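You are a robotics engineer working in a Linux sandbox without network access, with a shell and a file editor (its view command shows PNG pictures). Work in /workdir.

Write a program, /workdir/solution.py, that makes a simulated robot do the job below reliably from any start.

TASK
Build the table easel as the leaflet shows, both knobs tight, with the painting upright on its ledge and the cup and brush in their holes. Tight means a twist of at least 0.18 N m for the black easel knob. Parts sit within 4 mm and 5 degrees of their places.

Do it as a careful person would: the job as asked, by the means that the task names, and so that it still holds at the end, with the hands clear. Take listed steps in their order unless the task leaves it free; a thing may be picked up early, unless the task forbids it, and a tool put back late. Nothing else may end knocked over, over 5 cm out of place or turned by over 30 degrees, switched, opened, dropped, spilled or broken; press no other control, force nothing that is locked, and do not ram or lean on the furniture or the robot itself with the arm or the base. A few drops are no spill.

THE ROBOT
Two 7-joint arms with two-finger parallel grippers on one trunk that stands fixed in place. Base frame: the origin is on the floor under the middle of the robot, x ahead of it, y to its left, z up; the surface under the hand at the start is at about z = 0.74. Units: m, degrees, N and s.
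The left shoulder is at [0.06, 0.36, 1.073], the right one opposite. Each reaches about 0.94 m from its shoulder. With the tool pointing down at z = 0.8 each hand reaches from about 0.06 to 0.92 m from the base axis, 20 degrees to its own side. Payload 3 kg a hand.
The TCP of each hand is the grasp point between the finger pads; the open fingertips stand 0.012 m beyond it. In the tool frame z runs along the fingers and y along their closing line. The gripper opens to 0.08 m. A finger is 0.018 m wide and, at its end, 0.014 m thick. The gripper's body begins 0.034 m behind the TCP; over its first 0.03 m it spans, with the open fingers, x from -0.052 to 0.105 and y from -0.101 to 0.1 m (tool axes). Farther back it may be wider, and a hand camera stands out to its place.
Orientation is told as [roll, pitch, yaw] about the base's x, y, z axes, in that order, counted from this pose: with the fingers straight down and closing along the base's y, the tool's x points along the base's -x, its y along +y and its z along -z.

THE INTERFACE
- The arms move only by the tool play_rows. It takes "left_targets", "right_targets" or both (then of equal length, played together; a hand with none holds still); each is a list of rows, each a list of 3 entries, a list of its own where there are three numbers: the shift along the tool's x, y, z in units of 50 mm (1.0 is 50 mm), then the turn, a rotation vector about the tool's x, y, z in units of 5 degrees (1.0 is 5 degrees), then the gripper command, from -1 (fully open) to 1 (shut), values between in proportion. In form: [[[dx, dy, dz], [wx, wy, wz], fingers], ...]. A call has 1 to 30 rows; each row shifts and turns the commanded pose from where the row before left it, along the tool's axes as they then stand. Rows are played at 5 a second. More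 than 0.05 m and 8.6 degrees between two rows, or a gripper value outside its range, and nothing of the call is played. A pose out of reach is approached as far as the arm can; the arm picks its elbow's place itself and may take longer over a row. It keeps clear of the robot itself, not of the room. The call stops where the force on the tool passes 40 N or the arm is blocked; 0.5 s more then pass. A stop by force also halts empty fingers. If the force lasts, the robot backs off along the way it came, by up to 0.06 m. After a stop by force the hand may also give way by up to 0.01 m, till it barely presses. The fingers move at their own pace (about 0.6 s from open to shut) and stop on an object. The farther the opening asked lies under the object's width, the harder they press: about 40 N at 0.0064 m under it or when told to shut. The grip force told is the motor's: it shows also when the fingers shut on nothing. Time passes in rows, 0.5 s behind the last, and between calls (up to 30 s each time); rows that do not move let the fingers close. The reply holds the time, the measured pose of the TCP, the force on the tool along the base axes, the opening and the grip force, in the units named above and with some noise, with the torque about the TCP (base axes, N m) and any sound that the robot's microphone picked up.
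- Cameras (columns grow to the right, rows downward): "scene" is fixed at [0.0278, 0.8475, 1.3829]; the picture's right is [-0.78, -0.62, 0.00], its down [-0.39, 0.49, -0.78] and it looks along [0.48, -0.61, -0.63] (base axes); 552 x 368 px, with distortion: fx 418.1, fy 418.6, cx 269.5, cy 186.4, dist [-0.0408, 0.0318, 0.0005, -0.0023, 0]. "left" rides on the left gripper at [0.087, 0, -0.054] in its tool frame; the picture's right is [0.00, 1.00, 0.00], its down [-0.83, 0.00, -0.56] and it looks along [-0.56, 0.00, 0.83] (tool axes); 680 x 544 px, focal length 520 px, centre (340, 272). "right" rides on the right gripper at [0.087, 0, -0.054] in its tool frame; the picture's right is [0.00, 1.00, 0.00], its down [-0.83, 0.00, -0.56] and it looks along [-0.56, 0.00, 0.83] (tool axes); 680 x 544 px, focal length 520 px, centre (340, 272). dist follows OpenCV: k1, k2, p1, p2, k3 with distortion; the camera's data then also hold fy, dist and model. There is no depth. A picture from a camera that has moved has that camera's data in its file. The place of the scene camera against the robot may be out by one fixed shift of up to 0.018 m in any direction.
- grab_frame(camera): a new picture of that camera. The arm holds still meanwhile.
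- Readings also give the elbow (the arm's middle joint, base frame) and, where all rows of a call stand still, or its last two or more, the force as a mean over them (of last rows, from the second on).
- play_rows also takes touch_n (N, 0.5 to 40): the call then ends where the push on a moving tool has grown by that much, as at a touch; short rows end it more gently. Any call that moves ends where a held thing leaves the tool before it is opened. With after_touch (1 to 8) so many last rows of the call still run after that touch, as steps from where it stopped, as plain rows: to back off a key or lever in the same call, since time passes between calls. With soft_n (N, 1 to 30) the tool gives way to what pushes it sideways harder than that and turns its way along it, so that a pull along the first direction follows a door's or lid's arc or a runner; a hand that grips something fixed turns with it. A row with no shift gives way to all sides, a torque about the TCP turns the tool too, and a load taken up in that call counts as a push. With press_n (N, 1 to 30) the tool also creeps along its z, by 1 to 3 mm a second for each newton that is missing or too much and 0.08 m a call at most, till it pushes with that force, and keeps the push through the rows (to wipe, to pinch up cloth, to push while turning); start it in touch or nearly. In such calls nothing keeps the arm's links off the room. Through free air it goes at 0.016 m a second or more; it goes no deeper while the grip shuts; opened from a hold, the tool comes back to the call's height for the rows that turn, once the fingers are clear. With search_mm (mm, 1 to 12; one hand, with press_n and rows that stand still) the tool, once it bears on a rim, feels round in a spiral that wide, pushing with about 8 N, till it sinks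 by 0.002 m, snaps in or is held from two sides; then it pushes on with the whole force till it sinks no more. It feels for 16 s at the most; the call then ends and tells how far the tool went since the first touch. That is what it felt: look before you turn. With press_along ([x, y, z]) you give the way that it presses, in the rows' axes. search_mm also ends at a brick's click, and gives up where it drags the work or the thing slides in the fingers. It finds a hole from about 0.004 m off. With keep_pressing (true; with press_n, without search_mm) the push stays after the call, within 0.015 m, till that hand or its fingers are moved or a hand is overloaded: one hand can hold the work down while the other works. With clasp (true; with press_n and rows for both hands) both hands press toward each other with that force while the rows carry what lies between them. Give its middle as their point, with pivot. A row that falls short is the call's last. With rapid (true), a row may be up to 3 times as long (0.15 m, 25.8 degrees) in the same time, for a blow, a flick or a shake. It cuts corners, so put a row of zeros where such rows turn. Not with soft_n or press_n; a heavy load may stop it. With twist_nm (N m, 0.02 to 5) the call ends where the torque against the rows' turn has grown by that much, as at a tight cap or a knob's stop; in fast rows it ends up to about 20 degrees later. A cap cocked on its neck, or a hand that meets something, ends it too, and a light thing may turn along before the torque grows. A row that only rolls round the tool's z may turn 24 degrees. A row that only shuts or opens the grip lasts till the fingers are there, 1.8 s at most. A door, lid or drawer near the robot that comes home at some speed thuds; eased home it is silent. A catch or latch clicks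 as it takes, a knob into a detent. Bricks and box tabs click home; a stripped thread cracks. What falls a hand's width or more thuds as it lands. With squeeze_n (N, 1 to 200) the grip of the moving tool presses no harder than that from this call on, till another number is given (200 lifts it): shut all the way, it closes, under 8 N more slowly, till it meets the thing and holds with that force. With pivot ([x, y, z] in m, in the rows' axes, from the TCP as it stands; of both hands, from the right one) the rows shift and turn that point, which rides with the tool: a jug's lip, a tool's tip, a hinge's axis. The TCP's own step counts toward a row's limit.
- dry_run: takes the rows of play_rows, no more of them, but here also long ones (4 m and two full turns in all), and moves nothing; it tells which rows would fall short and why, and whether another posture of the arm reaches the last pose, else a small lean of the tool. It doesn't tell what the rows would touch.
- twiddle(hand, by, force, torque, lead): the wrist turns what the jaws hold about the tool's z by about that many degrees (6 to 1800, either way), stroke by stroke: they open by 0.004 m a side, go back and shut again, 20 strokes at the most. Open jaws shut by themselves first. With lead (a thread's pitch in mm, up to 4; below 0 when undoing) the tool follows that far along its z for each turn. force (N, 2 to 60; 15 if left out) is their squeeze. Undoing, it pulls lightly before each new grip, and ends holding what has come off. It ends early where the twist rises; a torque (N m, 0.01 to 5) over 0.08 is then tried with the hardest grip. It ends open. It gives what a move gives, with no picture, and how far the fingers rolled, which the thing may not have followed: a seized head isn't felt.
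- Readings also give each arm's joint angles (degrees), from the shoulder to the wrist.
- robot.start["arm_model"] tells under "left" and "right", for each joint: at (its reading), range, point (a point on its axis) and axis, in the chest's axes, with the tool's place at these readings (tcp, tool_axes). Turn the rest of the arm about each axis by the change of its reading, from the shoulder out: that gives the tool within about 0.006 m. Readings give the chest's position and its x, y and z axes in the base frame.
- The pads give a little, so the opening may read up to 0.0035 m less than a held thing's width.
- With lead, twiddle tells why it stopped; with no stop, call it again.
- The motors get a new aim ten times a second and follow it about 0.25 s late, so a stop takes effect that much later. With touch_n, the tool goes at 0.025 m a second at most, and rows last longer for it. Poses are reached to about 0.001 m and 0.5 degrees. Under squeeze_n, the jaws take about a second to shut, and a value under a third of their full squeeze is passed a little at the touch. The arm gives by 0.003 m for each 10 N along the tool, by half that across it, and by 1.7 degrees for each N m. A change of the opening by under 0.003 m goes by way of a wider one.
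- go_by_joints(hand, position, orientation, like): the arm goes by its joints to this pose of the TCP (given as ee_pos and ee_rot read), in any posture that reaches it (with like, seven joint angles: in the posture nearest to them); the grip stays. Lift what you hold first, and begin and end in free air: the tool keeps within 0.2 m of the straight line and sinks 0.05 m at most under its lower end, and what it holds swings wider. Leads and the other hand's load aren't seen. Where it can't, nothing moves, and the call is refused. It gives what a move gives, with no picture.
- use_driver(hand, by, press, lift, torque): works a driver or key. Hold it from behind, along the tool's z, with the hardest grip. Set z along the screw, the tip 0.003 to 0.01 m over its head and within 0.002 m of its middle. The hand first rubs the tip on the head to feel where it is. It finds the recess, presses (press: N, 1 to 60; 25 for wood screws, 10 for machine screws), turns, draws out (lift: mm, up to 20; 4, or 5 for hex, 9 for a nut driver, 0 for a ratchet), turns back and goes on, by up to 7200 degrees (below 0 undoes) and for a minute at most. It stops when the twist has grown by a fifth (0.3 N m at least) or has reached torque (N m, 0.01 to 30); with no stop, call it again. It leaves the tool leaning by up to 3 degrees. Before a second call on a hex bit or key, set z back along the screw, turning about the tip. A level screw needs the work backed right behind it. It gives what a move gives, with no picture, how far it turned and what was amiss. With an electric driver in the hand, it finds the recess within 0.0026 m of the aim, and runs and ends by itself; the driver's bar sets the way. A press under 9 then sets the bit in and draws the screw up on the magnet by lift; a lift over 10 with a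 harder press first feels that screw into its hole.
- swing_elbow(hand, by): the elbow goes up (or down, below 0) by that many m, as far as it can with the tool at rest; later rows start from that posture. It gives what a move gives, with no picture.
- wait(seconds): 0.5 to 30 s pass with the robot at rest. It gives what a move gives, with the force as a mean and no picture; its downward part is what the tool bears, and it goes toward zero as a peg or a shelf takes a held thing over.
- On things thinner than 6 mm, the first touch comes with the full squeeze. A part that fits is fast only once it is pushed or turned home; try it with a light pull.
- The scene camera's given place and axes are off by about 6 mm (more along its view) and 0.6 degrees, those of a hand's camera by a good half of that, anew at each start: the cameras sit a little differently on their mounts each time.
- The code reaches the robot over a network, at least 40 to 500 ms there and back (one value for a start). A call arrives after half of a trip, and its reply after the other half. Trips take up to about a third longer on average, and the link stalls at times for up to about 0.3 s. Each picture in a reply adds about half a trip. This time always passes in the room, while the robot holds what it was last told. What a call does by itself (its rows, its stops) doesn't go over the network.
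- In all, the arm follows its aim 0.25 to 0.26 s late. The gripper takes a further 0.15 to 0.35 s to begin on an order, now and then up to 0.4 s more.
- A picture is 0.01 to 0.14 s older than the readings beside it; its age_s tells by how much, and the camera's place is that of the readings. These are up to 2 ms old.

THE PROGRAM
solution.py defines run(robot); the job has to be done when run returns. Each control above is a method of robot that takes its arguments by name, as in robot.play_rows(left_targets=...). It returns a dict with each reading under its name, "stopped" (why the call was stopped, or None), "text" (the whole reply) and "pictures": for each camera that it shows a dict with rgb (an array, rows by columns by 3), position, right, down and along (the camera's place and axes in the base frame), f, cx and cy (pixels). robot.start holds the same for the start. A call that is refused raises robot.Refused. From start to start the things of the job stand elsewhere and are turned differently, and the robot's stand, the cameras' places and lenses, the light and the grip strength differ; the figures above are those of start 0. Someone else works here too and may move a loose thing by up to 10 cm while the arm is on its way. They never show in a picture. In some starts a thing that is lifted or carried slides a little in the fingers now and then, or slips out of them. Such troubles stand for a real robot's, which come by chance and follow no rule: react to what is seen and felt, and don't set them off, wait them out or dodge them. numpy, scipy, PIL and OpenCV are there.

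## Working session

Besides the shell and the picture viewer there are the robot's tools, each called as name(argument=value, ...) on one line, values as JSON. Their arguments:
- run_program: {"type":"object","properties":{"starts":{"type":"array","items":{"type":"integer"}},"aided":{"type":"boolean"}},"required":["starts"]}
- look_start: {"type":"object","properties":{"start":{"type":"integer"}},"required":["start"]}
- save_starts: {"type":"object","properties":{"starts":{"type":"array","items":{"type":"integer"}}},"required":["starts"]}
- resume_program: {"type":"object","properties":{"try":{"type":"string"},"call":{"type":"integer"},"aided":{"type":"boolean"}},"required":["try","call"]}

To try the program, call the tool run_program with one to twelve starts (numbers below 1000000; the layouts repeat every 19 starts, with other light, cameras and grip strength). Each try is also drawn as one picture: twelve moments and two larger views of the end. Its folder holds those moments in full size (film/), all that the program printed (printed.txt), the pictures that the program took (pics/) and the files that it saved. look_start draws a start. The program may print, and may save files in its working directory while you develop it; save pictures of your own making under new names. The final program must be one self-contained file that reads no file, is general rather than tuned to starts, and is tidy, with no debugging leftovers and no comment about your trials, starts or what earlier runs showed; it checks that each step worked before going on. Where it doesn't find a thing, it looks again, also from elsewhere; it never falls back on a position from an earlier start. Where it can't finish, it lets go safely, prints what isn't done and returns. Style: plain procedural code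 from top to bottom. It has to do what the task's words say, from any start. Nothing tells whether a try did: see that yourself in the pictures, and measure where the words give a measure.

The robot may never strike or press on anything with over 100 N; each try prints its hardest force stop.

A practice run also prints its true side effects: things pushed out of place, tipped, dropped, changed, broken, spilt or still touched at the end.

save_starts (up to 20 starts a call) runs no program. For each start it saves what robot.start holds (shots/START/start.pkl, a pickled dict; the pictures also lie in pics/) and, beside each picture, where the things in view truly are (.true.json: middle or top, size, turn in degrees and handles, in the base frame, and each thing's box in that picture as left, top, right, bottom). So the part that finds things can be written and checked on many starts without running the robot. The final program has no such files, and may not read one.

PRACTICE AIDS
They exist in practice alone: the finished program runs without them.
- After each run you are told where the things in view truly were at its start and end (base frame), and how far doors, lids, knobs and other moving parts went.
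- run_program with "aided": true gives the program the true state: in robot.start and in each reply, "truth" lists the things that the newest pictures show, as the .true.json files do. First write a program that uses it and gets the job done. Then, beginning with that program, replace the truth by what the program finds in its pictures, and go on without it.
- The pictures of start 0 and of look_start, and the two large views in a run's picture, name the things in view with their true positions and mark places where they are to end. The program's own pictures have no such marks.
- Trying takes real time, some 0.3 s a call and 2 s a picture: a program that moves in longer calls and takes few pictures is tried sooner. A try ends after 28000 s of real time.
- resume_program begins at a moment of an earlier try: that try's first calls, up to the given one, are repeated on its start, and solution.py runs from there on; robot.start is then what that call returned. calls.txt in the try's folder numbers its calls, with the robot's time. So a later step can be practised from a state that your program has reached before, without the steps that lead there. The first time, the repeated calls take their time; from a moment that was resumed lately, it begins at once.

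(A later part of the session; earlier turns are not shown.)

```bash
cd /workdir; wc -l src/*.py; cat src/80_work.py
```

```text
   164 src/10_geometry.py
    78 src/15_hand.py
    75 src/20_kit.py
   186 src/30_fit.py
    66 src/32_colour.py
   105 src/35_room.py
   230 src/40_motion.py
   145 src/50_find.py
   307 src/60_plan.py
   222 src/70_see.py
   353 src/80_work.py
   168 src/90_run.py
  2099 total


# ---------------------------------------------------------------- handling the parts

def pick(hand, name, grip, station):
    """Grips a part and lifts it; where the fingertips have to go near to the ground, they feel for it first."""
    _, at, width, _ = station
    set_grip(hand, width)
    travel(hand, shifted(at, 0.04 * Z))
    settle(hand, shifted(at, 0.04 * Z), MM)
    views, others = [look(hand)], parts_now([name])
    pose, quality = refined(kind_of(name), state["poses"][name], views, spread_of(1.5, 1.5), others)
    print("    last look %.2f" % quality, (apply(pose, SHAPES[kind_of(name)]["middle"]) - apply(state["poses"][name], SHAPES[kind_of(name)]["middle"])) / MM)  #DBG
    expect(name, quality > 0.4 or shown(parts_named([name]), views, others) < 50)
    if nudge(hand, -0.034 * Z, 0.004, touch_n=5):
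        nudge(hand, 0.05 * Z, 0.008)
        expect(name, False)
    depths = np.arange(0, 6, 0.25) * MM
    blocked = finger_room(np.array([shifted(at, -depth * Z) for depth in depths]), width, bodies_of(parts_now([name]))) < 0
    spare = depths[blocked.argmax()]
    if feel(hand, (at[2, 3] - tool(hand)[2, 3] - blocked.any() * (spare + 3 * MM)) * Z, 3):
        at = shifted(at, np.clip(tool(hand)[2, 3] + max(spare, MM) - at[2, 3], -3 * MM, 3 * MM) * Z)
    for rise in (0, 1.3 * MM, 2.6 * MM):
        settle(hand, shifted(at, rise * Z), 0.8 * MM)
        set_grip(hand, 0)
        print("    pick", name, "width %.1f" % (opening(hand) / MM), p6(inverse(at) @ tool(hand)), "dz %.1f" % ((at - station[1])[2, 3] / MM), spare / MM)  #DBG
        if opening(hand) < grip["width"] + 2.5 * MM:
            break
        set_grip(hand, width)
    if not -3.5 * MM < opening(hand) - grip["width"] < 2.5 * MM:
        set_grip(hand, width)
        nudge(hand, 0.05 * Z, 0.008)
        expect(name, False)
    state["bite"][hand] = opening(hand)
    held = inverse(tool(hand)) @ shifted(state["poses"].pop(name), (at - station[1])[:3, 3])
    held = held if gap(held, inverse(grip["tool"]))[1] < 8 else inverse(grip["tool"])
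    state["held"][hand] = name, shifted(held, -Y * (held @ grip["tool"])[1, 3])
    nudge(hand, 0.04 * Z, 0.008)


def release(hand, name, width, out):
    """Lets the part, which is known by this name from now on, settle between the fingers; then opens them and draws back."""
    state["poses"][name] = tool(hand) @ state["held"].pop(hand)[1]
    set_grip(hand, min(width, opening(hand) + 4.5 * MM))
    set_grip(hand, width)
    nudge(hand, out, 0.01)


def put_down(hand, spot, station):
    name, grip = state["held"][hand]
    at = nearest_spin(name, spot, station[1] @ grip) @ inverse(grip)
    travel(hand, shifted(at, 0.02 * Z))
    settle(hand, shifted(at, 0.02 * Z), MM)
    nudge(hand, -0.014 * Z, 0.004, touch_n=3) or feel(hand, -0.012 * Z, 2, 0.6 * MM)
    print("    put_down", name, p6(inverse(at) @ tool(hand)))  #DBG
    release(hand, name, station[2], 0.05 * Z)
    state["poses"][name] = set_level(name, state["poses"][name])
    state["poses"][name][2, 3] = spot[2, 3]


def set_aside(hand):
    """Lays the part in a hand down in a free spot."""
    name, grip = state["held"][hand][0], grip_now(hand)
    attitudes = [lying["rotation"] for lying in RESTS[kind_of(name)][:kind_of(name) not in ("brush", "painting")]] + FALLEN[kind_of(name)]
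    for attitude in attitudes:
        options = [(stations(kind_of(name), spot, [grip], bodies_of(parts_now([name])), Z, [0.024])[hand][0], spot) for spot in resting_spots(name, attitude, True)]
        station, spot = min(options, key=lambda option: option[0][0], default=((np.inf,), None))
        if np.isfinite(station[0]):
            return put_down(hand, spot, station)
    nudge(hand, (state["table"] - tool(hand)[2, 3]) * Z, 0.004, touch_n=3)
    release(hand, name, min(0.08, opening(hand) + 0.02), 0.05 * Z)
    state["missing"].add(name)


def push_base(hand, start, shift):
    """Slides the base with two open fingers, and looks where it has got to."""
    way = unit(shift)
    park(other(hand))
    set_grip(hand, 0.08)
    travel(hand, shifted(start, 0.04 * Z - 0.008 * way))
    settle(hand, shifted(start, 0.04 * Z - 0.008 * way), MM)
    landed = nudge(hand, -0.04 * Z, 0.004, touch_n=5)
    if not landed:
        nudge(hand, shift + 0.008 * way, 0.004, touch_n=28)
        status("pushed", hand)  #DBG
        shift = way * max(0, way @ (tool(hand) - start)[:3, 3])
        state["poses"].update({name: shifted(state["poses"][name], shift) for name in easel_names()})
        nudge(hand, -0.006 * way, 0.003)
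    nudge(hand, 0.05 * Z, 0.01)
    expect("base", not landed)
    middle = apply(state["poses"]["base"], SHAPES["base"]["middle"])
    anchor(views_round(middle), frame(middle), None)


def nearest_spin(name, pose, now):
    """Of the poses that are the same for a symmetric part, the one nearest to another."""
    count = SPINS.get(kind_of(name), 1)
    angle = yaw_of(pose[:3, :3].T @ now[:3, 0])
    return pose @ frame(rotation=turn(Z, angle if count > 2 else 180 * round(angle / 180) * (count - 1)))


def guide_moves(goal):
    """For each upright that guides a part, the move from its place on the base to where it stands."""
    return [state["poses"][guide] @ inverse(PLACES[guide]["pose"]) for guide in PLACES[goal]["on"]] or [state["poses"]["base"]]


def gate_of(goal):
    """The pose at which a part enters its place, as its guides stand, and the way in."""
    place, moves = PLACES[goal], guide_moves(goal)
    gate = shifted(place["pose"], -place["way"] * place["entry"])
    if len(moves) == 1:
        return moves[0] @ gate, moves[0][:3, :3] @ place["way"]
    ends = [apply(move @ gate, end) for move, end in zip(moves, ENDS)]
    return frame(np.mean(ends, axis=0), turn(Z, yaw_of(ends[1] - ends[0]))), -Z


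def mouths_of(goal):
    """The poses from which a part enters. One that spans both uprights goes in aslant, one end after the other;
    the first end then draws its upright along."""
    (gate, way), moves = gate_of(goal), guide_moves(goal)
    if len(moves) == 1:
        return [gate]
    aslant, nominal = gate @ frame(rotation=turn(Y, -2.4)), shifted(PLACES[goal]["pose"], PLACES[goal]["entry"] * Z)
    shifts = [apply(move @ nominal, end) - apply(aslant, end) for move, end in zip(moves, ENDS)]
    return [shifted(aslant, shift - (kind_of(goal) == "slat") * gate[:3, 0] * (gate[:3, 0] @ shift)) for shift in shifts]


def hold_at(hand, goal, pose, within=0.45 * MM):
    """Brings the part in a hand to a pose close by, minding most the end that goes in first."""
    grip = state["held"][hand][1]
    settle(hand, nearest_spin(goal, pose, load_pose(hand)) @ inverse(grip), within, apply(grip, lead_points(goal)))


def bring(hand, goal, station):
    """Carries the part to just before its place and measures how it sits in the hand."""
    grip, (gate, way) = state["held"][hand][1], gate_of(goal)
    gate = nearest_spin(goal, gate, station[1] @ grip) @ inverse(grip)
    travel(hand, shifted(gate, state["poses"]["base"][:3, :3] @ PLACES[goal]["hover"]))
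    (measure_knob if kind_of(goal) == "knob" else measure_load)(hand, goal)
    park(other(hand))


KNOB_TWIST, PITCH, STROKE, KNOB_STROKES = 0.35, 1.2 * MM, 270, 7
HEXAGON = circle(1, 6)[[0, 3, 1, 4, 2, 5]]
HOPS = np.vstack([(0, 0), 1.2 * HEXAGON[:, ::-1], 2.2 * HEXAGON]) * MM
# The ways (degrees, in the base's axes) in which a part may lean to find its hole, and how far (mm) it starts from the hole's edge.
LEANS = {"upright": (list(itertools.product((7, -7), repeat=2)), 5), "brace": ([(8, 6), (-8, 6)], 3.5),
         "brush": (circle(10, 8), 3), "cup": (circle(6, 8), 4)}


def depth_of(hand, goal):
    gate, way = gate_of(goal)
    return (load_pose(hand)[:3, 3] - gate[:3, 3]) @ way


def draw_together(hand, goal, mouth):
    """The ledge's weight spreads the uprights: the rail, on one stud, pushes them along until they resist.
    Returns the pose at which its other hole is then over the other stud."""
    along = state["poses"]["base"][:3, 0]
    hold_at(hand, goal, shifted(mouth, 2 * MM * Z), 0.8 * MM)
    feel(hand, 0.013 * along, 2)
    status("drawn", hand)  #DBG
    return shifted(mouth, along * ((load_pose(hand) - mouth)[:3, 3] @ along - 2.5 * MM))


def push_home(hand, goal):
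    """Pushes a part on with a yielding hand, harder each time; tells whether it has reached its place."""
    for force in (5, 5, 8, 11):
        before = depth_of(hand, goal)
        press(hand, [state["aim"][hand]] * 10, gate_of(goal)[1], force, soft_n=2)
        status("pushed %d" % force, hand)  #DBG
        left = PLACES[goal]["entry"] - depth_of(hand, goal)
        if left < MM or depth_of(hand, goal) < before + MM and not 3.5 * MM < left < PLACES[goal]["entry"] - 4 * MM:
            break
    return left < 3.5 * MM


def lean_in(hand, goal):
    """Leans the part, slides its lowest corner into the corner of the hole and stands it up; tells whether it went home."""
    (leans, inset), base, grip = LEANS[kind_of(goal)], state["poses"]["base"][:3, :3], state["held"][hand][1]
    gate, lead, options = nearest_spin(goal, gate_of(goal)[0], load_pose(hand)), lead_points(goal), []
    for lean in [base @ (*lean, 0) for lean in leans]:
        corner = lead[(apply(gate, lead) @ lean).argmax()]
        about, slide = frame(apply(gate, corner)), unit(lean) * inset * MM
        start = shifted(about @ frame(rotation=turn(np.cross(Z, lean), 1)) @ inverse(about) @ gate, 2 * MM * Z - slide) @ inverse(grip)
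        room = room_along(hand, [shifted(start, by) for by in (0 * Z, 2 * slide - 0.008 * Z)], loaded=False).min()
        options.append((room - 0.002 * tilt_cost(start), start, corner, slide))
    options.sort(key=lambda option: -option[0])
    print("    leans", *["%.1f" % (option[0] / MM) for option in options])  #DBG
    for _, start, corner, slide in ([option for k, option in enumerate(options) if k == 0 or option[0] > 0] * 3)[:3]:
        move(hand, shifted(start, 0.005 * Z + slide / 2), 0.01, 3)
        settle(hand, start, 0.8 * MM, apply(grip, corner[None]))
        feel(hand, -0.008 * Z, 1.5)
        status("touch", hand)  #DBG
        press(hand, line(hand, state["aim"][hand], shifted(state["aim"][hand], 2 * slide), 0.8 * MM), -Z, 2)
        upright = shifted(gate, apply(load_pose(hand), corner) - apply(gate, corner)) @ inverse(grip)
        press(hand, line(hand, state["aim"][hand], upright, 2 * MM, 1.5), -Z, 2, soft_n=2)
        status("stood", hand)  #DBG
        if push_home(hand, goal):
            return True
        nudge(hand, Z * (depth_of(hand, goal) + 0.008), 3 * MM)
    return False


def hop_in(hand, goal):
    """Feels the part into its place, with small hops where it lands on the rim; tells whether it went in."""
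    way = gate_of(goal)[1]
    across = state["poses"]["base"][:3, :3] @ align(-Z, PLACES[goal]["way"])[:, :2]
    for end, mouth in enumerate(mouths_of(goal)):
        if end and kind_of(goal) == "rail":
            mouth = draw_together(hand, goal, mouth)
        for hop in HOPS:
            hold_at(hand, goal, shifted(mouth, across @ hop - way * 2 * MM))
            feel(hand, way * 7.5 * MM, 1.5)
            status("hop %s" % (hop / MM), hand)  #DBG
            if (load_pose(hand) - mouth)[:3, 3] @ way > 3 * MM:
                break
            nudge(hand, -way * 2.5 * MM, 2 * MM)
        else:
            return False
    return True


def slide_home(hand, goal, short):
    """Slides the entered part on, to its place or to short of it; tells whether it got there or may be left to drop."""
    gate, way = gate_of(goal)
    left = lambda: PLACES[goal]["entry"] - depth_of(hand, goal)
    if kind_of(goal) == "rail":
        gate = shifted(state["poses"]["base"] @ PLACES[goal]["pose"], -way * PLACES[goal]["entry"])
    for _ in range(3):
        if len(PLACES[goal]["on"]) == 2:
            hold_at(hand, goal, shifted(gate, way * depth_of(hand, goal)), 0.8 * MM)
        if left() > short + 6 * MM:
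            nudge(hand, way * (left() - short - 4 * MM), 2.5 * MM, touch_n=4)
            status("slide", hand)  #DBG
        elif not feel(hand, way * (left() - short + 3 * MM * (short == 0)), 4) or left() < short + 2.5 * MM:
            break
    status("home", hand)  #DBG
    return left() < short + 2.5 * MM or PLACES[goal]["drop"] > 0 or push_home(hand, goal)


def weight_on(hand):
    return -call("wait", seconds=1.0)[hand + "_mean force"][2]


def catch_thread(hand, goal):
    """Sets the knob on its stud; tells whether a light pull shows that the thread has caught."""
    gate, free = gate_of(goal)[0], weight_on(hand)
    for hop in HOPS:
        hold_at(hand, goal, shifted(gate, 1.5 * tool(hand)[:3, :2] @ hop[::-1] + 3 * MM * Z), 0.6 * MM)
        feel(hand, -7 * MM * Z, 2)
        status("stud %s" % (hop / MM), hand)  #DBG
        nudge(hand, 3.5 * MM * Z, MM)
        if weight_on(hand) > free + 0.7:
            feel(hand, -5 * MM * Z, 3)
            return True
    nudge(hand, 0.008 * Z)
    return False


def rolled(hand, degrees):
    """Poses that roll the tool about its own axis."""
    count = int(abs(degrees) / 23) + 1
    return [state["aim"][hand] @ frame(rotation=turn(Z, degrees * (k + 1) / count)) for k in range(count)]


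def run_down(hand):
    """Runs the caught knob down most of its thread, in long strokes with a light grip."""
    sense = np.sign(arm_chain(hand, joints(hand)[None])[1][0, 6] @ tool(hand)[:3, 2])
    for _ in range(KNOB_STROKES):
        back = rolled(hand, sense * (EASY_POSTURE[6] - joints(hand)[6]) - STROKE / 2)
        if set_grip(hand, 0.036, back + [shifted(back[-1], -PITCH * STROKE / 360 * Z)]) or set_grip(hand, 0.0245, rolled(hand, STROKE)):
            raise RuntimeError("the hand was stopped while it turned the knob")
        status("stroke %s %s" % (joints(hand)[6], tz("knob")), hand)  #DBG
    set_grip(hand, 0.036, rolled(hand, -STROKE / 2))


def tighten(hand):
    """Turns the knob on until a new grip no longer moves it before the twist has risen; tells whether it is tight."""
    for _ in range(8):
        reply = call("twiddle", hand=hand, by=1800, lead=PITCH / MM, torque=KNOB_TWIST, force=40)
        state["aim"][hand] = tool(hand)
        status("twiddle %s %s" % (reply["fingers rolled"], reply["stopped"]), hand)  #DBG
        if "torque asked for" in (reply["stopped"] or "") and abs(reply["fingers rolled"]) < 20:
            return True
    return False


def fit_knob(hand, goal, station):
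    bring(hand, goal, station)
    if not catch_thread(hand, goal):
        raise RuntimeError("the knob does not catch on its stud")
    centre = load_pose(hand)[:3, 3]
    release(hand, goal, 0.042, 0 * Z)
    settle(hand, posed(centre + 0.016 * Z, spin_and_lean(tool(hand))[0]), MM)
    checkpoint("caught")  #DBG
    run_down(hand)
    tight = tighten(hand)
    set_grip(hand, 0.045)
    nudge(hand, 0.03 * Z, 0.01)
    state["poses"][goal] = guide_moves(goal)[0] @ PLACES[goal]["pose"]
    if not tight:
        raise RuntimeError("the knob does not get tight")


def fit_part(hand, goal, station):
    bring(hand, goal, station)
    way = gate_of(goal)[1]
    if not (lean_in(hand, goal) if kind_of(goal) in LEANS else hop_in(hand, goal) and slide_home(hand, goal, station[3])):
        nudge(hand, -way * max(0, depth_of(hand, goal) + 0.01), 3 * MM)
        raise RuntimeError(f"the {kind_of(goal)} does not go in")
    release(hand, goal, station[2], -way * (depth_of(hand, goal) + 0.012))
    state["poses"][goal] = state["poses"][goal] @ PLACES[goal]["tips"]


def seat_of(goal, near):
    """Where a part belongs as the easel stands, turned like a pose near it."""
    moves, place = guide_moves(goal), PLACES[goal]
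    return nearest_spin(goal, (moves[0] if len(moves) == 1 else state["poses"]["base"]) @ place["pose"] @ place["tips"], near)


def misfit(goal, pose):
    """How far (m) and by what angle (degrees) a pose is off a part's seat."""
    seat, middle = seat_of(goal, pose), SHAPES[kind_of(goal)]["middle"]
    return np.linalg.norm(apply(pose, middle) - apply(seat, middle)), gap(pose, seat)[1]


def check_seat(hand, goal):
    """Looks whether a part sits in its place, in doubt with both hands' cameras; if not, it counts as loose again."""
    kind, way, seat = kind_of(goal), gate_of(goal)[1], seat_of(goal, state["poses"][goal])
    short = (seat - state["poses"][goal])[:3, 3] @ way
    starts = [seat, shifted(state["poses"][goal], way * short)] + [shifted(state["poses"][goal], way * part) for part in np.arange(0, short - 0.003, 0.006)]
    state["poses"][goal], views, quality = starts[1], [], 0.0
    spread = spread_of([1.5, 1.5, 0.5], 0.5) if kind == "knob" else spread_of(1.5, 1.5)
    for eye in (hand, other(hand)):
        park(other(eye))
        views += easel_views(eye, goal, goal, seat, 0.8 * MM)
        if views:
            fits = [(fit([(kind, start)], views, start, spread, parts_now([goal])), start) for start in starts]
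            (move, quality, _), start = max(fits, key=lambda found: found[0][1] + 0.1 * (misfit(goal, found[0][0] @ found[1])[0] < 5 * MM))
            state["poses"][goal] = move @ start
            distance, angle = misfit(goal, move @ start)
            note_fit(views)  #DBG
            true_state(goal)  #DBG
            print("    seat %.1f mm %.1f deg" % (distance / MM, angle), *["%.2f" % found[0][1] for found in fits], p6(inverse(seat) @ move @ start))  #DBG
            if quality > 0.5 and distance < 5 * MM and angle < 6:
                break
    else:
        if views:
            state["poses"][goal + " astray"] = state["poses"].pop(goal)
            expect(goal + " astray", quality > 0.7)
            raise RuntimeError(f"the {kind} does not sit in its place")
    state["poses"][goal][2, 3] = seat[2, 3]
```

```bash
cd /workdir; cat src/10_geometry.py src/15_hand.py src/20_kit.py
```

```text
"""Builds the table easel: finds the parts with the hand cameras, then follows the leaflet step by step."""
import itertools

import cv2
import numpy as np
from scipy.spatial import ConvexHull
from scipy.spatial.transform import Rotation

MM = 0.001
X, Y, Z = np.eye(3)
HANDS = ("left", "right")


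# ---------------------------------------------------------------- frames

def turn(axis, degrees):
    return Rotation.from_rotvec(np.asarray(axis, float) * np.radians(degrees)).as_matrix()


def frame(position=(0, 0, 0), rotation=None):
    pose = np.eye(4)
    pose[:3, 3] = position
    if rotation is not None:
        pose[:3, :3] = rotation
    return pose


def frame_mm(x, y, z, rotation=None):
    return frame(np.array([x, y, z]) * MM, rotation)


def inverse(pose):
    return frame(-pose[:3, :3].T @ pose[:3, 3], pose[:3, :3].T)


def apply(pose, points):
    return np.asarray(points) @ pose[:3, :3].T + pose[:3, 3]


def shifted(pose, by):
    return frame(pose[:3, 3] + by, pose[:3, :3])


def unit(vectors):
    return vectors / np.maximum(np.linalg.norm(vectors, axis=-1, keepdims=True), 1e-12)


def turn_between(first, second):
    """Rotation vector (base axes, radians) that takes the first pose's axes to the second's."""
    return Rotation.from_matrix(second[:3, :3] @ first[:3, :3].T).as_rotvec()


def gap(first, second):
    """Distance (m) and angle (degrees) between two poses."""
    return np.linalg.norm(first[:3, 3] - second[:3, 3]), np.degrees(np.linalg.norm(turn_between(first, second)))


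def small_move(step):
    return frame(step[:3], Rotation.from_rotvec(step[3:]).as_matrix())


def align(source, target):
    """The shortest rotation that takes one direction to another."""
    axis = np.cross(source, target)
    return turn(unit(axis), np.degrees(np.arctan2(np.linalg.norm(axis), source @ target)))


def yaw_of(direction):
    return np.degrees(np.arctan2(direction[1], direction[0]))


def wrap(degrees):
    return (degrees + 180) % 360 - 180


# ---------------------------------------------------------------- shapes (given in mm, kept in m)

def solid(corners, edges=None):
    corners = np.asarray(corners, float) * MM
    planes = np.unique(ConvexHull(corners).equations.round(7) + 0.0, axis=0)
    middle = (corners.min(0) + corners.max(0)) / 2
    return {"planes": planes, "corners": corners, "middle": middle,
            "radius": np.linalg.norm(corners - middle, axis=1).max(),
            "edges": [(corners[a], corners[b]) for a, b in edges or []]}


def prism(outline, axis, low, high, sharp=True):
    """A convex outline in the two other axes, drawn out along one axis."""
    n = len(outline)
    corners = [np.insert(np.array(point, float), axis, level) for level in (low, high) for point in outline]
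    edges = [(i + k, (i + 1) % n + k) for i in range(n) for k in (0, n)] + [(i, i + n) for i in range(n)]
    return solid(corners, edges if sharp else None)


def box(x0, x1, y0, y1, z0, z1, sharp=True):
    return prism([(x0, y0), (x1, y0), (x1, y1), (x0, y1)], 2, z0, z1, sharp)


def circle(radius, count):
    angles = np.arange(count) * 2 * np.pi / count
    return radius * np.column_stack([np.cos(angles), np.sin(angles)])


def cylinder(radius, z0, z1, x=0.0):
    return prism(circle(radius, 12) + (x, 0), 2, z0, z1, sharp=False)


def rectangle(x, y, z, width, depth):
    corners = [np.array([x + a * width / 2, y + b * depth / 2, z]) * MM for a, b in ((-1, -1), (1, -1), (1, 1), (-1, 1))]
    return [(corners[i], corners[(i + 1) % 4]) for i in range(4)]


def depth_in(piece, points):
    """Signed distance of points from a convex piece; negative inside."""
    return (points @ piece["planes"][:, :3].T + piece["planes"][:, 3]).max(-1)


def along_line(start, end, spacing):
    count = max(1, int(round(np.linalg.norm(end - start) / spacing)))
    return start + ((np.arange(count) + 0.5) / count)[:, None] * (end - start)


def skin_of(piece, spacing):
    """Points that cover the surface of a convex piece."""
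    corners = piece["corners"]
    points = []
    for a, b, c in corners[ConvexHull(corners).simplices]:
        count = int(max(np.linalg.norm(b - a), np.linalg.norm(c - a), np.linalg.norm(c - b)) / spacing * 2) + 1
        i, j = np.nonzero(np.add.outer(np.arange(count + 1), np.arange(count + 1)) <= count)
        points.append(a + np.outer(i / count, b - a) + np.outer(j / count, c - a))
    points = np.vstack([corners] + points)
    first = np.unique(np.round(points / spacing).astype(int), axis=0, return_index=True)[1]
    return points[np.union1d(first, np.arange(len(corners)))]


def shape(solids, lines=(), rings=(), rods=(), spacing=2.0):
    """A part's model: convex pieces, and points on the edges that a camera can see.

    rings are (centre, axis, radius); rods are (z0, z1, radius0, radius1, x) along the part's z.
    """
    spacing *= MM
    points, tangents = [np.zeros((0, 3))], [np.zeros((0, 3))]
    for start, end in [edge for piece in solids for edge in piece["edges"]]:
        run, tangent = along_line(start, end, spacing), unit(end - start)
        around = circle(0.2 * MM, 16) @ turn(Z, 7)[:2, :2] @ align(Z, tangent)[:, :2].T if tangent[2] > -0.99 else \
            circle(0.2 * MM, 16) @ turn(Z, 7)[:2, :2] @ np.eye(3)[:2]
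        filled = np.min([depth_in(piece, run[:, None] + around) for piece in solids], axis=0) < 0
        run = run[~np.isin(filled.sum(1), (8, 16))]
        points.append(run)
        tangents.append(np.tile(tangent, (len(run), 1)))
    for start, end in lines:
        points.append(along_line(start, end, min(spacing, 2 * MM)))
        tangents.append(np.tile(unit(end - start), (len(points[-1]), 1)))
    for centre, axis, radius in rings:
        spokes = circle(1, max(12, int(2 * np.pi * radius / 1.5))) @ align(Z, axis)[:, :2].T
        points.append((np.array(centre) + radius * spokes) * MM)
        tangents.append(np.cross(axis, spokes))
    flanks = [along_line(np.array([x, 0, z0, r0]) * MM, np.array([x, 0, z1, r1]) * MM, 1.5 * MM) for z0, z1, r0, r1, x in rods]
    corners = np.vstack([piece["corners"] for piece in solids])
    return {"solids": solids, "points": np.vstack(points), "tangents": np.vstack(tangents),
            "flanks": np.vstack([np.zeros((0, 4))] + flanks), "corners": corners,
            "middle": (corners.min(0) + corners.max(0)) / 2,
            "skin": np.vstack([skin_of(piece, 6 * MM) for piece in solids])}



# ---------------------------------------------------------------- the robot's own shape (tool frame) and reach

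DOWN = np.diag([-1.0, 1.0, -1.0])
FINGER = [box(-9, 9, 0, 14, -14, 12), prism([(1, -14), (14, -14), (26, -30), (26, -36), (1, -36)], 0, -10.5, 10.5)]
PALM = [prism([(-20, -34), (20, -34), (31, -75), (31, -105), (-31, -105), (-31, -75)], 1, -102, 102),
        box(-52, -20, -16, 16, -90, -45),
        prism([(28, -98), (80, -60), (99, -50), (112, -72), (95, -90), (28, -114)], 1, -17, 17),
        cylinder(46, -215, -105)]
FINGER_SKIN = np.vstack([skin_of(piece, 5 * MM) for piece in FINGER])
PALM_SKIN = np.vstack([skin_of(piece, 9 * MM) for piece in PALM])
LINK = [cylinder(65, -40, 400)]
LINK_RADIUS = 0.062
ARM_SPACING = np.r_[0.205, 0.195, [0.18] * 19]
EASY_POSTURE = np.array([0, -10, 0, 110, 0, 70, -45.0])
COMFORT = [(-110, -75, -70, 34, -100, 0, -360), (110, 100, 70, 170, 100, 180, 360)]

state = {}


def finger_poses(width):
    return [frame(rotation=turn(Z, angle)) @ frame((0, width / 2, 0)) for angle in (0, 180)]


def arm_chain(hand, angles):
    """For rows of joint angles: a point on each joint's axis, the axes, and the tool's poses."""
    model = state["arm"][hand]
    rotation, shift = np.tile(np.eye(3), (len(angles), 1, 1)), np.zeros((len(angles), 3))
    points, axes = [], []
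    for joint in range(7):
        points.append(rotation @ model["point"][joint] + shift)
        axes.append(rotation @ model["axis"][joint])
        step = Rotation.from_rotvec(axes[-1] * np.radians(angles[:, joint] - model["at"][joint])[:, None]).as_matrix()
        rotation, shift = step @ rotation, np.einsum("nij,nj->ni", step, shift - points[-1]) + points[-1]
    poses = np.tile(np.eye(4), (len(angles), 1, 1))
    poses[:, :3, :3], poses[:, :3, 3] = rotation, shift
    return np.stack(points, 1), np.stack(axes, 1), poses @ model["tool"]


def wrist_roll(hand, poses):
    """The tool's spin about the vertical, counted within the wrist's range, and the last joint's angle for it."""
    quaternion = Rotation.from_matrix(poses[..., :3, :3] @ DOWN).as_quat()
    spin = np.degrees(2 * np.arctan2(quaternion[..., 2], quaternion[..., 3]))
    bearing = yaw_of((poses[..., :3, 3] - state["arm"][hand]["point"][0]).T)
    side = 1 if hand == "left" else -1
    roll = wrap(side * (spin - bearing) - EASY_POSTURE[6]) + EASY_POSTURE[6]
    return bearing + side * roll, roll


def postures(hand, poses):
    """For tool poses: the joints' points, how many degrees the joints have to spare (below zero: out of reach), and their angles."""
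    low, high = state["arm"][hand]["range"].T
    angles = np.tile(EASY_POSTURE, (len(poses), 1))
    angles[:, 6] = wrist_roll(hand, poses)[1]
    for round_number in range(24):
        points, axes, tools = arm_chain(hand, angles)
        twist = Rotation.from_matrix(poses[:, :3, :3] @ tools[:, :3, :3].transpose(0, 2, 1)).as_rotvec()
        miss = np.hstack([poses[:, :3, 3] - tools[:, :3, 3], 0.3 * twist])
        rates = np.concatenate([np.cross(axes, tools[:, None, :3, 3] - points), 0.3 * axes], axis=2)
        pull = np.radians(EASY_POSTURE - angles) * (1, 1, 1, 1, 1, 1, 0) * (0.3 if round_number < 16 else 0)
        wanted = miss - np.einsum("njk,nj->nk", rates, pull)
        normal = rates.transpose(0, 2, 1) @ rates + 4e-4 * np.eye(6)
        change = pull + (rates @ np.linalg.solve(normal, wanted[..., None]))[..., 0]
        angles = angles + np.degrees(change / np.maximum(1, np.abs(change).max(1, keepdims=True) / 0.35))
    spare = np.minimum(angles - np.maximum(low, COMFORT[0]), np.minimum(high, COMFORT[1]) - angles).min(1)
    return points, np.where(np.linalg.norm(miss, axis=1) < MM, spare, -90), angles


def spine_points(points, poses):
    """Points along the arm from its shoulder to the TCP, from the joints' points and the tool's poses."""
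    knots = [points[:, 0], points[:, 3], points[:, 4], poses[:, :3, 3] - 0.21 * poses[:, :3, 2], poses[:, :3, 3]]
    runs = [a + share * (b - a) for a, b, count in zip(knots, knots[1:], (5, 9, 2, 4)) for share in np.arange(count) / count]
    return np.stack(runs + knots[-1:], 1)


def parked(hand):
    return frame((0.34, 0.68 if hand == "left" else -0.68, 1.2), DOWN)

# ---------------------------------------------------------------- the kit
# Axes of every part as it sits in the easel: x to the right, y to the back, z up.

def tray(width, depth, holders):
    """An open tray; holders are (x, y, width, depth, height)."""
    x, y = width / 2, depth / 2
    rims = [box(-x, x, -y, 4 - y, 0, 10), box(-x, x, y - 4, y, 0, 10), box(-x, 4 - x, -y, y, 0, 10), box(x - 4, x, -y, y, 0, 10)]
    blocks = [box(u - w / 2, u + w / 2, v - d / 2, v + d / 2, 6, 6 + h) for u, v, w, d, h in holders]
    return shape([box(-x, x, -y, y, 0, 6)] + rims + blocks, spacing=5)


SHAPES = {
    "small_tray": tray(290, 330, [(x, y, 16, 16, 12) for x in (-85, -5) for y in (-5, 40, 85)] + [(x, 135, 14, 14, 20) for x in (-77, -13)]
                       + [(x, 20, 19, 38, 11) for x in (70, 115)] + [(100, 125, 17, 17, 20)] + [(x, -61, 14, 19, 3) for x in (-96, 6)]),
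    "long_tray": tray(290, 280, [(0, y, 240, 8, 6) for y in (-55, 55)]),
    "leaflet": shape([box(-218, 218, 0, 30, -1, 0, sharp=False), prism([(0, 0), (200, 0), (165, 300)], 0, -218, 218)], spacing=8),
    "base": shape([box(-118, 118, -88, 88, 0, 26)],
                  lines=[edge for x in (-85, 85) for edge in rectangle(x, 22, 26, 20.8, 24.8) + rectangle(x, 57, 26, 11, 31)],
                  rings=[((-95, -62, 26), Z, 4.35), ((80, -58, 26), Z, 20.8)], spacing=4),
    "upright": shape([box(-10, 4, -12, 12, 0, 198), box(4, 10, -12, 12, 0, 73), box(4, 10, -12, -3.65, 73, 198),
                      box(4, 10, 3.65, 12, 73, 198), cylinder(2.6, 198, 217, -2)],
                     rings=[((x, 0, 56), X, 3.4) for x in (-10, 10)], rods=[(199, 215, 2.6, 2.6, -2)], spacing=2.5),
    "brace": shape([prism([(0, 0), (45, 0), (45, 8), (11, 33), (0, 33)], 0, -5, 5), box(-5, 5, 7.5, 37.5, -14, 0)], spacing=1.5),
    "peg": shape([cylinder(7, -22, 0), cylinder(3, 0, 20)], rings=[((0, 0, -22), Z, 6.5), ((0, 0, 0), Z, 6.8), ((0, 0, 20), Z, 2.2)],
                 rods=[(-20, -1, 7, 7, 0), (1, 18.5, 3, 3, 0)]),
    "ledge": shape([box(-112, 112, -46, -13, 0, 13), box(-74, 74, -13, 13, 0, 13), box(-112, -96, -13, 13, 0, 13),
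                    box(96, 112, -13, 13, 0, 13), box(-112, 112, 13, 21, 0, 34), box(-112, 112, -46, -40, 13, 21)], spacing=3),
    "slat": shape([box(-80, 80, -3, 3, 0, 39)], spacing=2.5),
    "rail": shape([box(-104, 104, -14, 14, 0, 12)], rings=[((x, 0, z), Z, 4) for x in (-87, 87) for z in (0, 12)], spacing=2.5),
    "stud": shape([cylinder(2.6, 198, 217, -2)], rings=[((-2, 0, 217), Z, 2)], rods=[(199, 216, 2.6, 2.6, -2)] * 2),
    "knob": shape([cylinder(13.5, 3.3, 14), cylinder(8.5, 0, 3.3)], rods=[(4, 12.5, 13.7, 13.7, 0), (0.3, 3, 8.5, 8.5, 0)],
                  rings=[((0, 0, z), Z, r) for z, r in ((14, 12.9), (14, 3), (3.3, 13.4), (0, 8.5), (0, 3))]),
    "painting": shape([box(-52.5, 52.5, -2, 2, 0, 150)], spacing=2.5),
    "cup": shape([cylinder(20, 0, 34)], rings=[((0, 0, 0), Z, 20), ((0, 0, 34), Z, 20), ((0, 0, 34), Z, 17)], rods=[(1, 33, 20, 20, 0)]),
    "brush": shape([cylinder(4, 0, 154)], rods=[(0, 130, 4, 4, 0)]),
}


PAINTING_HOLDER = frame_mm(-45, 135, 6)
HOLES = [(-85, 22, 17), (85, 22, 17), (-85, 57, 17), (85, 57, 17), (-95, -62, 6), (80, -58, 23)]
MORTISE = 20
FOOT = 26 - MORTISE
PEG_LEVEL = FOOT + 56
SHELF = PEG_LEVEL + 7 + 13
TOP = FOOT + 198
ENDS = np.array([(-87, 0, 0), (87, 0, 0)]) * MM


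def place(pose, entry, on=(), way=-Z, drop=0, hover=None, tips=0):
    """A part's place on the base: its pose, how far before that it enters, the uprights that guide it, which way
    it goes in, how far it may slide by itself, where it waits first, and how far it tips forward when let go."""
    return {"pose": pose, "entry": entry * MM, "on": ["upright " + side for side in on], "way": way, "drop": drop * MM,
            "hover": (-12 * way if hover is None else np.array(hover)) * MM, "tips": frame(rotation=turn(X, tips))}


# The leaflet's steps, in their order.
PLACES = {
    "upright left": place(frame_mm(-85, 22, FOOT), MORTISE),
    "upright right": place(frame_mm(85, 22, FOOT, turn(Z, 180)), MORTISE),
    "brace left": place(frame_mm(-85, 34.5, 26), 14, hover=(0, 5, 10)),
    "brace right": place(frame_mm(85, 34.5, 26), 14, hover=(0, 5, 10)),
    "peg left": place(frame_mm(-95, 22, PEG_LEVEL, turn(Y, 90)), 20, ["left"], X),
    "peg right": place(frame_mm(95, 22, PEG_LEVEL, turn(Y, -90)), 20, ["right"], -X),
    "ledge placed": place(frame_mm(0, 22, SHELF - 13), TOP - SHELF + 13, HANDS, drop=42, hover=(0, 0, 31), tips=3),
    "slat low": place(frame_mm(0, 22, SHELF), TOP - SHELF, HANDS, drop=42),
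    "slat middle": place(frame_mm(0, 22, SHELF + 39), TOP - SHELF - 39, HANDS, drop=54),
    "slat high": place(frame_mm(0, 22, SHELF + 78), TOP - SHELF - 78, HANDS, drop=12),
    "rail placed": place(frame_mm(0, 22, TOP), 19, HANDS),
    "knob left": place(frame_mm(-87, 22, TOP + 12), 7, ["left"], hover=(0, 0, 18)),
    "knob right": place(frame_mm(87, 22, TOP + 12), 7, ["right"], hover=(0, 0, 18)),
    "painting placed": place(frame_mm(0, -14, SHELF - 2, turn(X, -4)), 9, tips=-5),
    "brush placed": place(frame_mm(-95, -62, 6), 20),
    "cup placed": place(frame_mm(80, -58, 16), 10),
}
```

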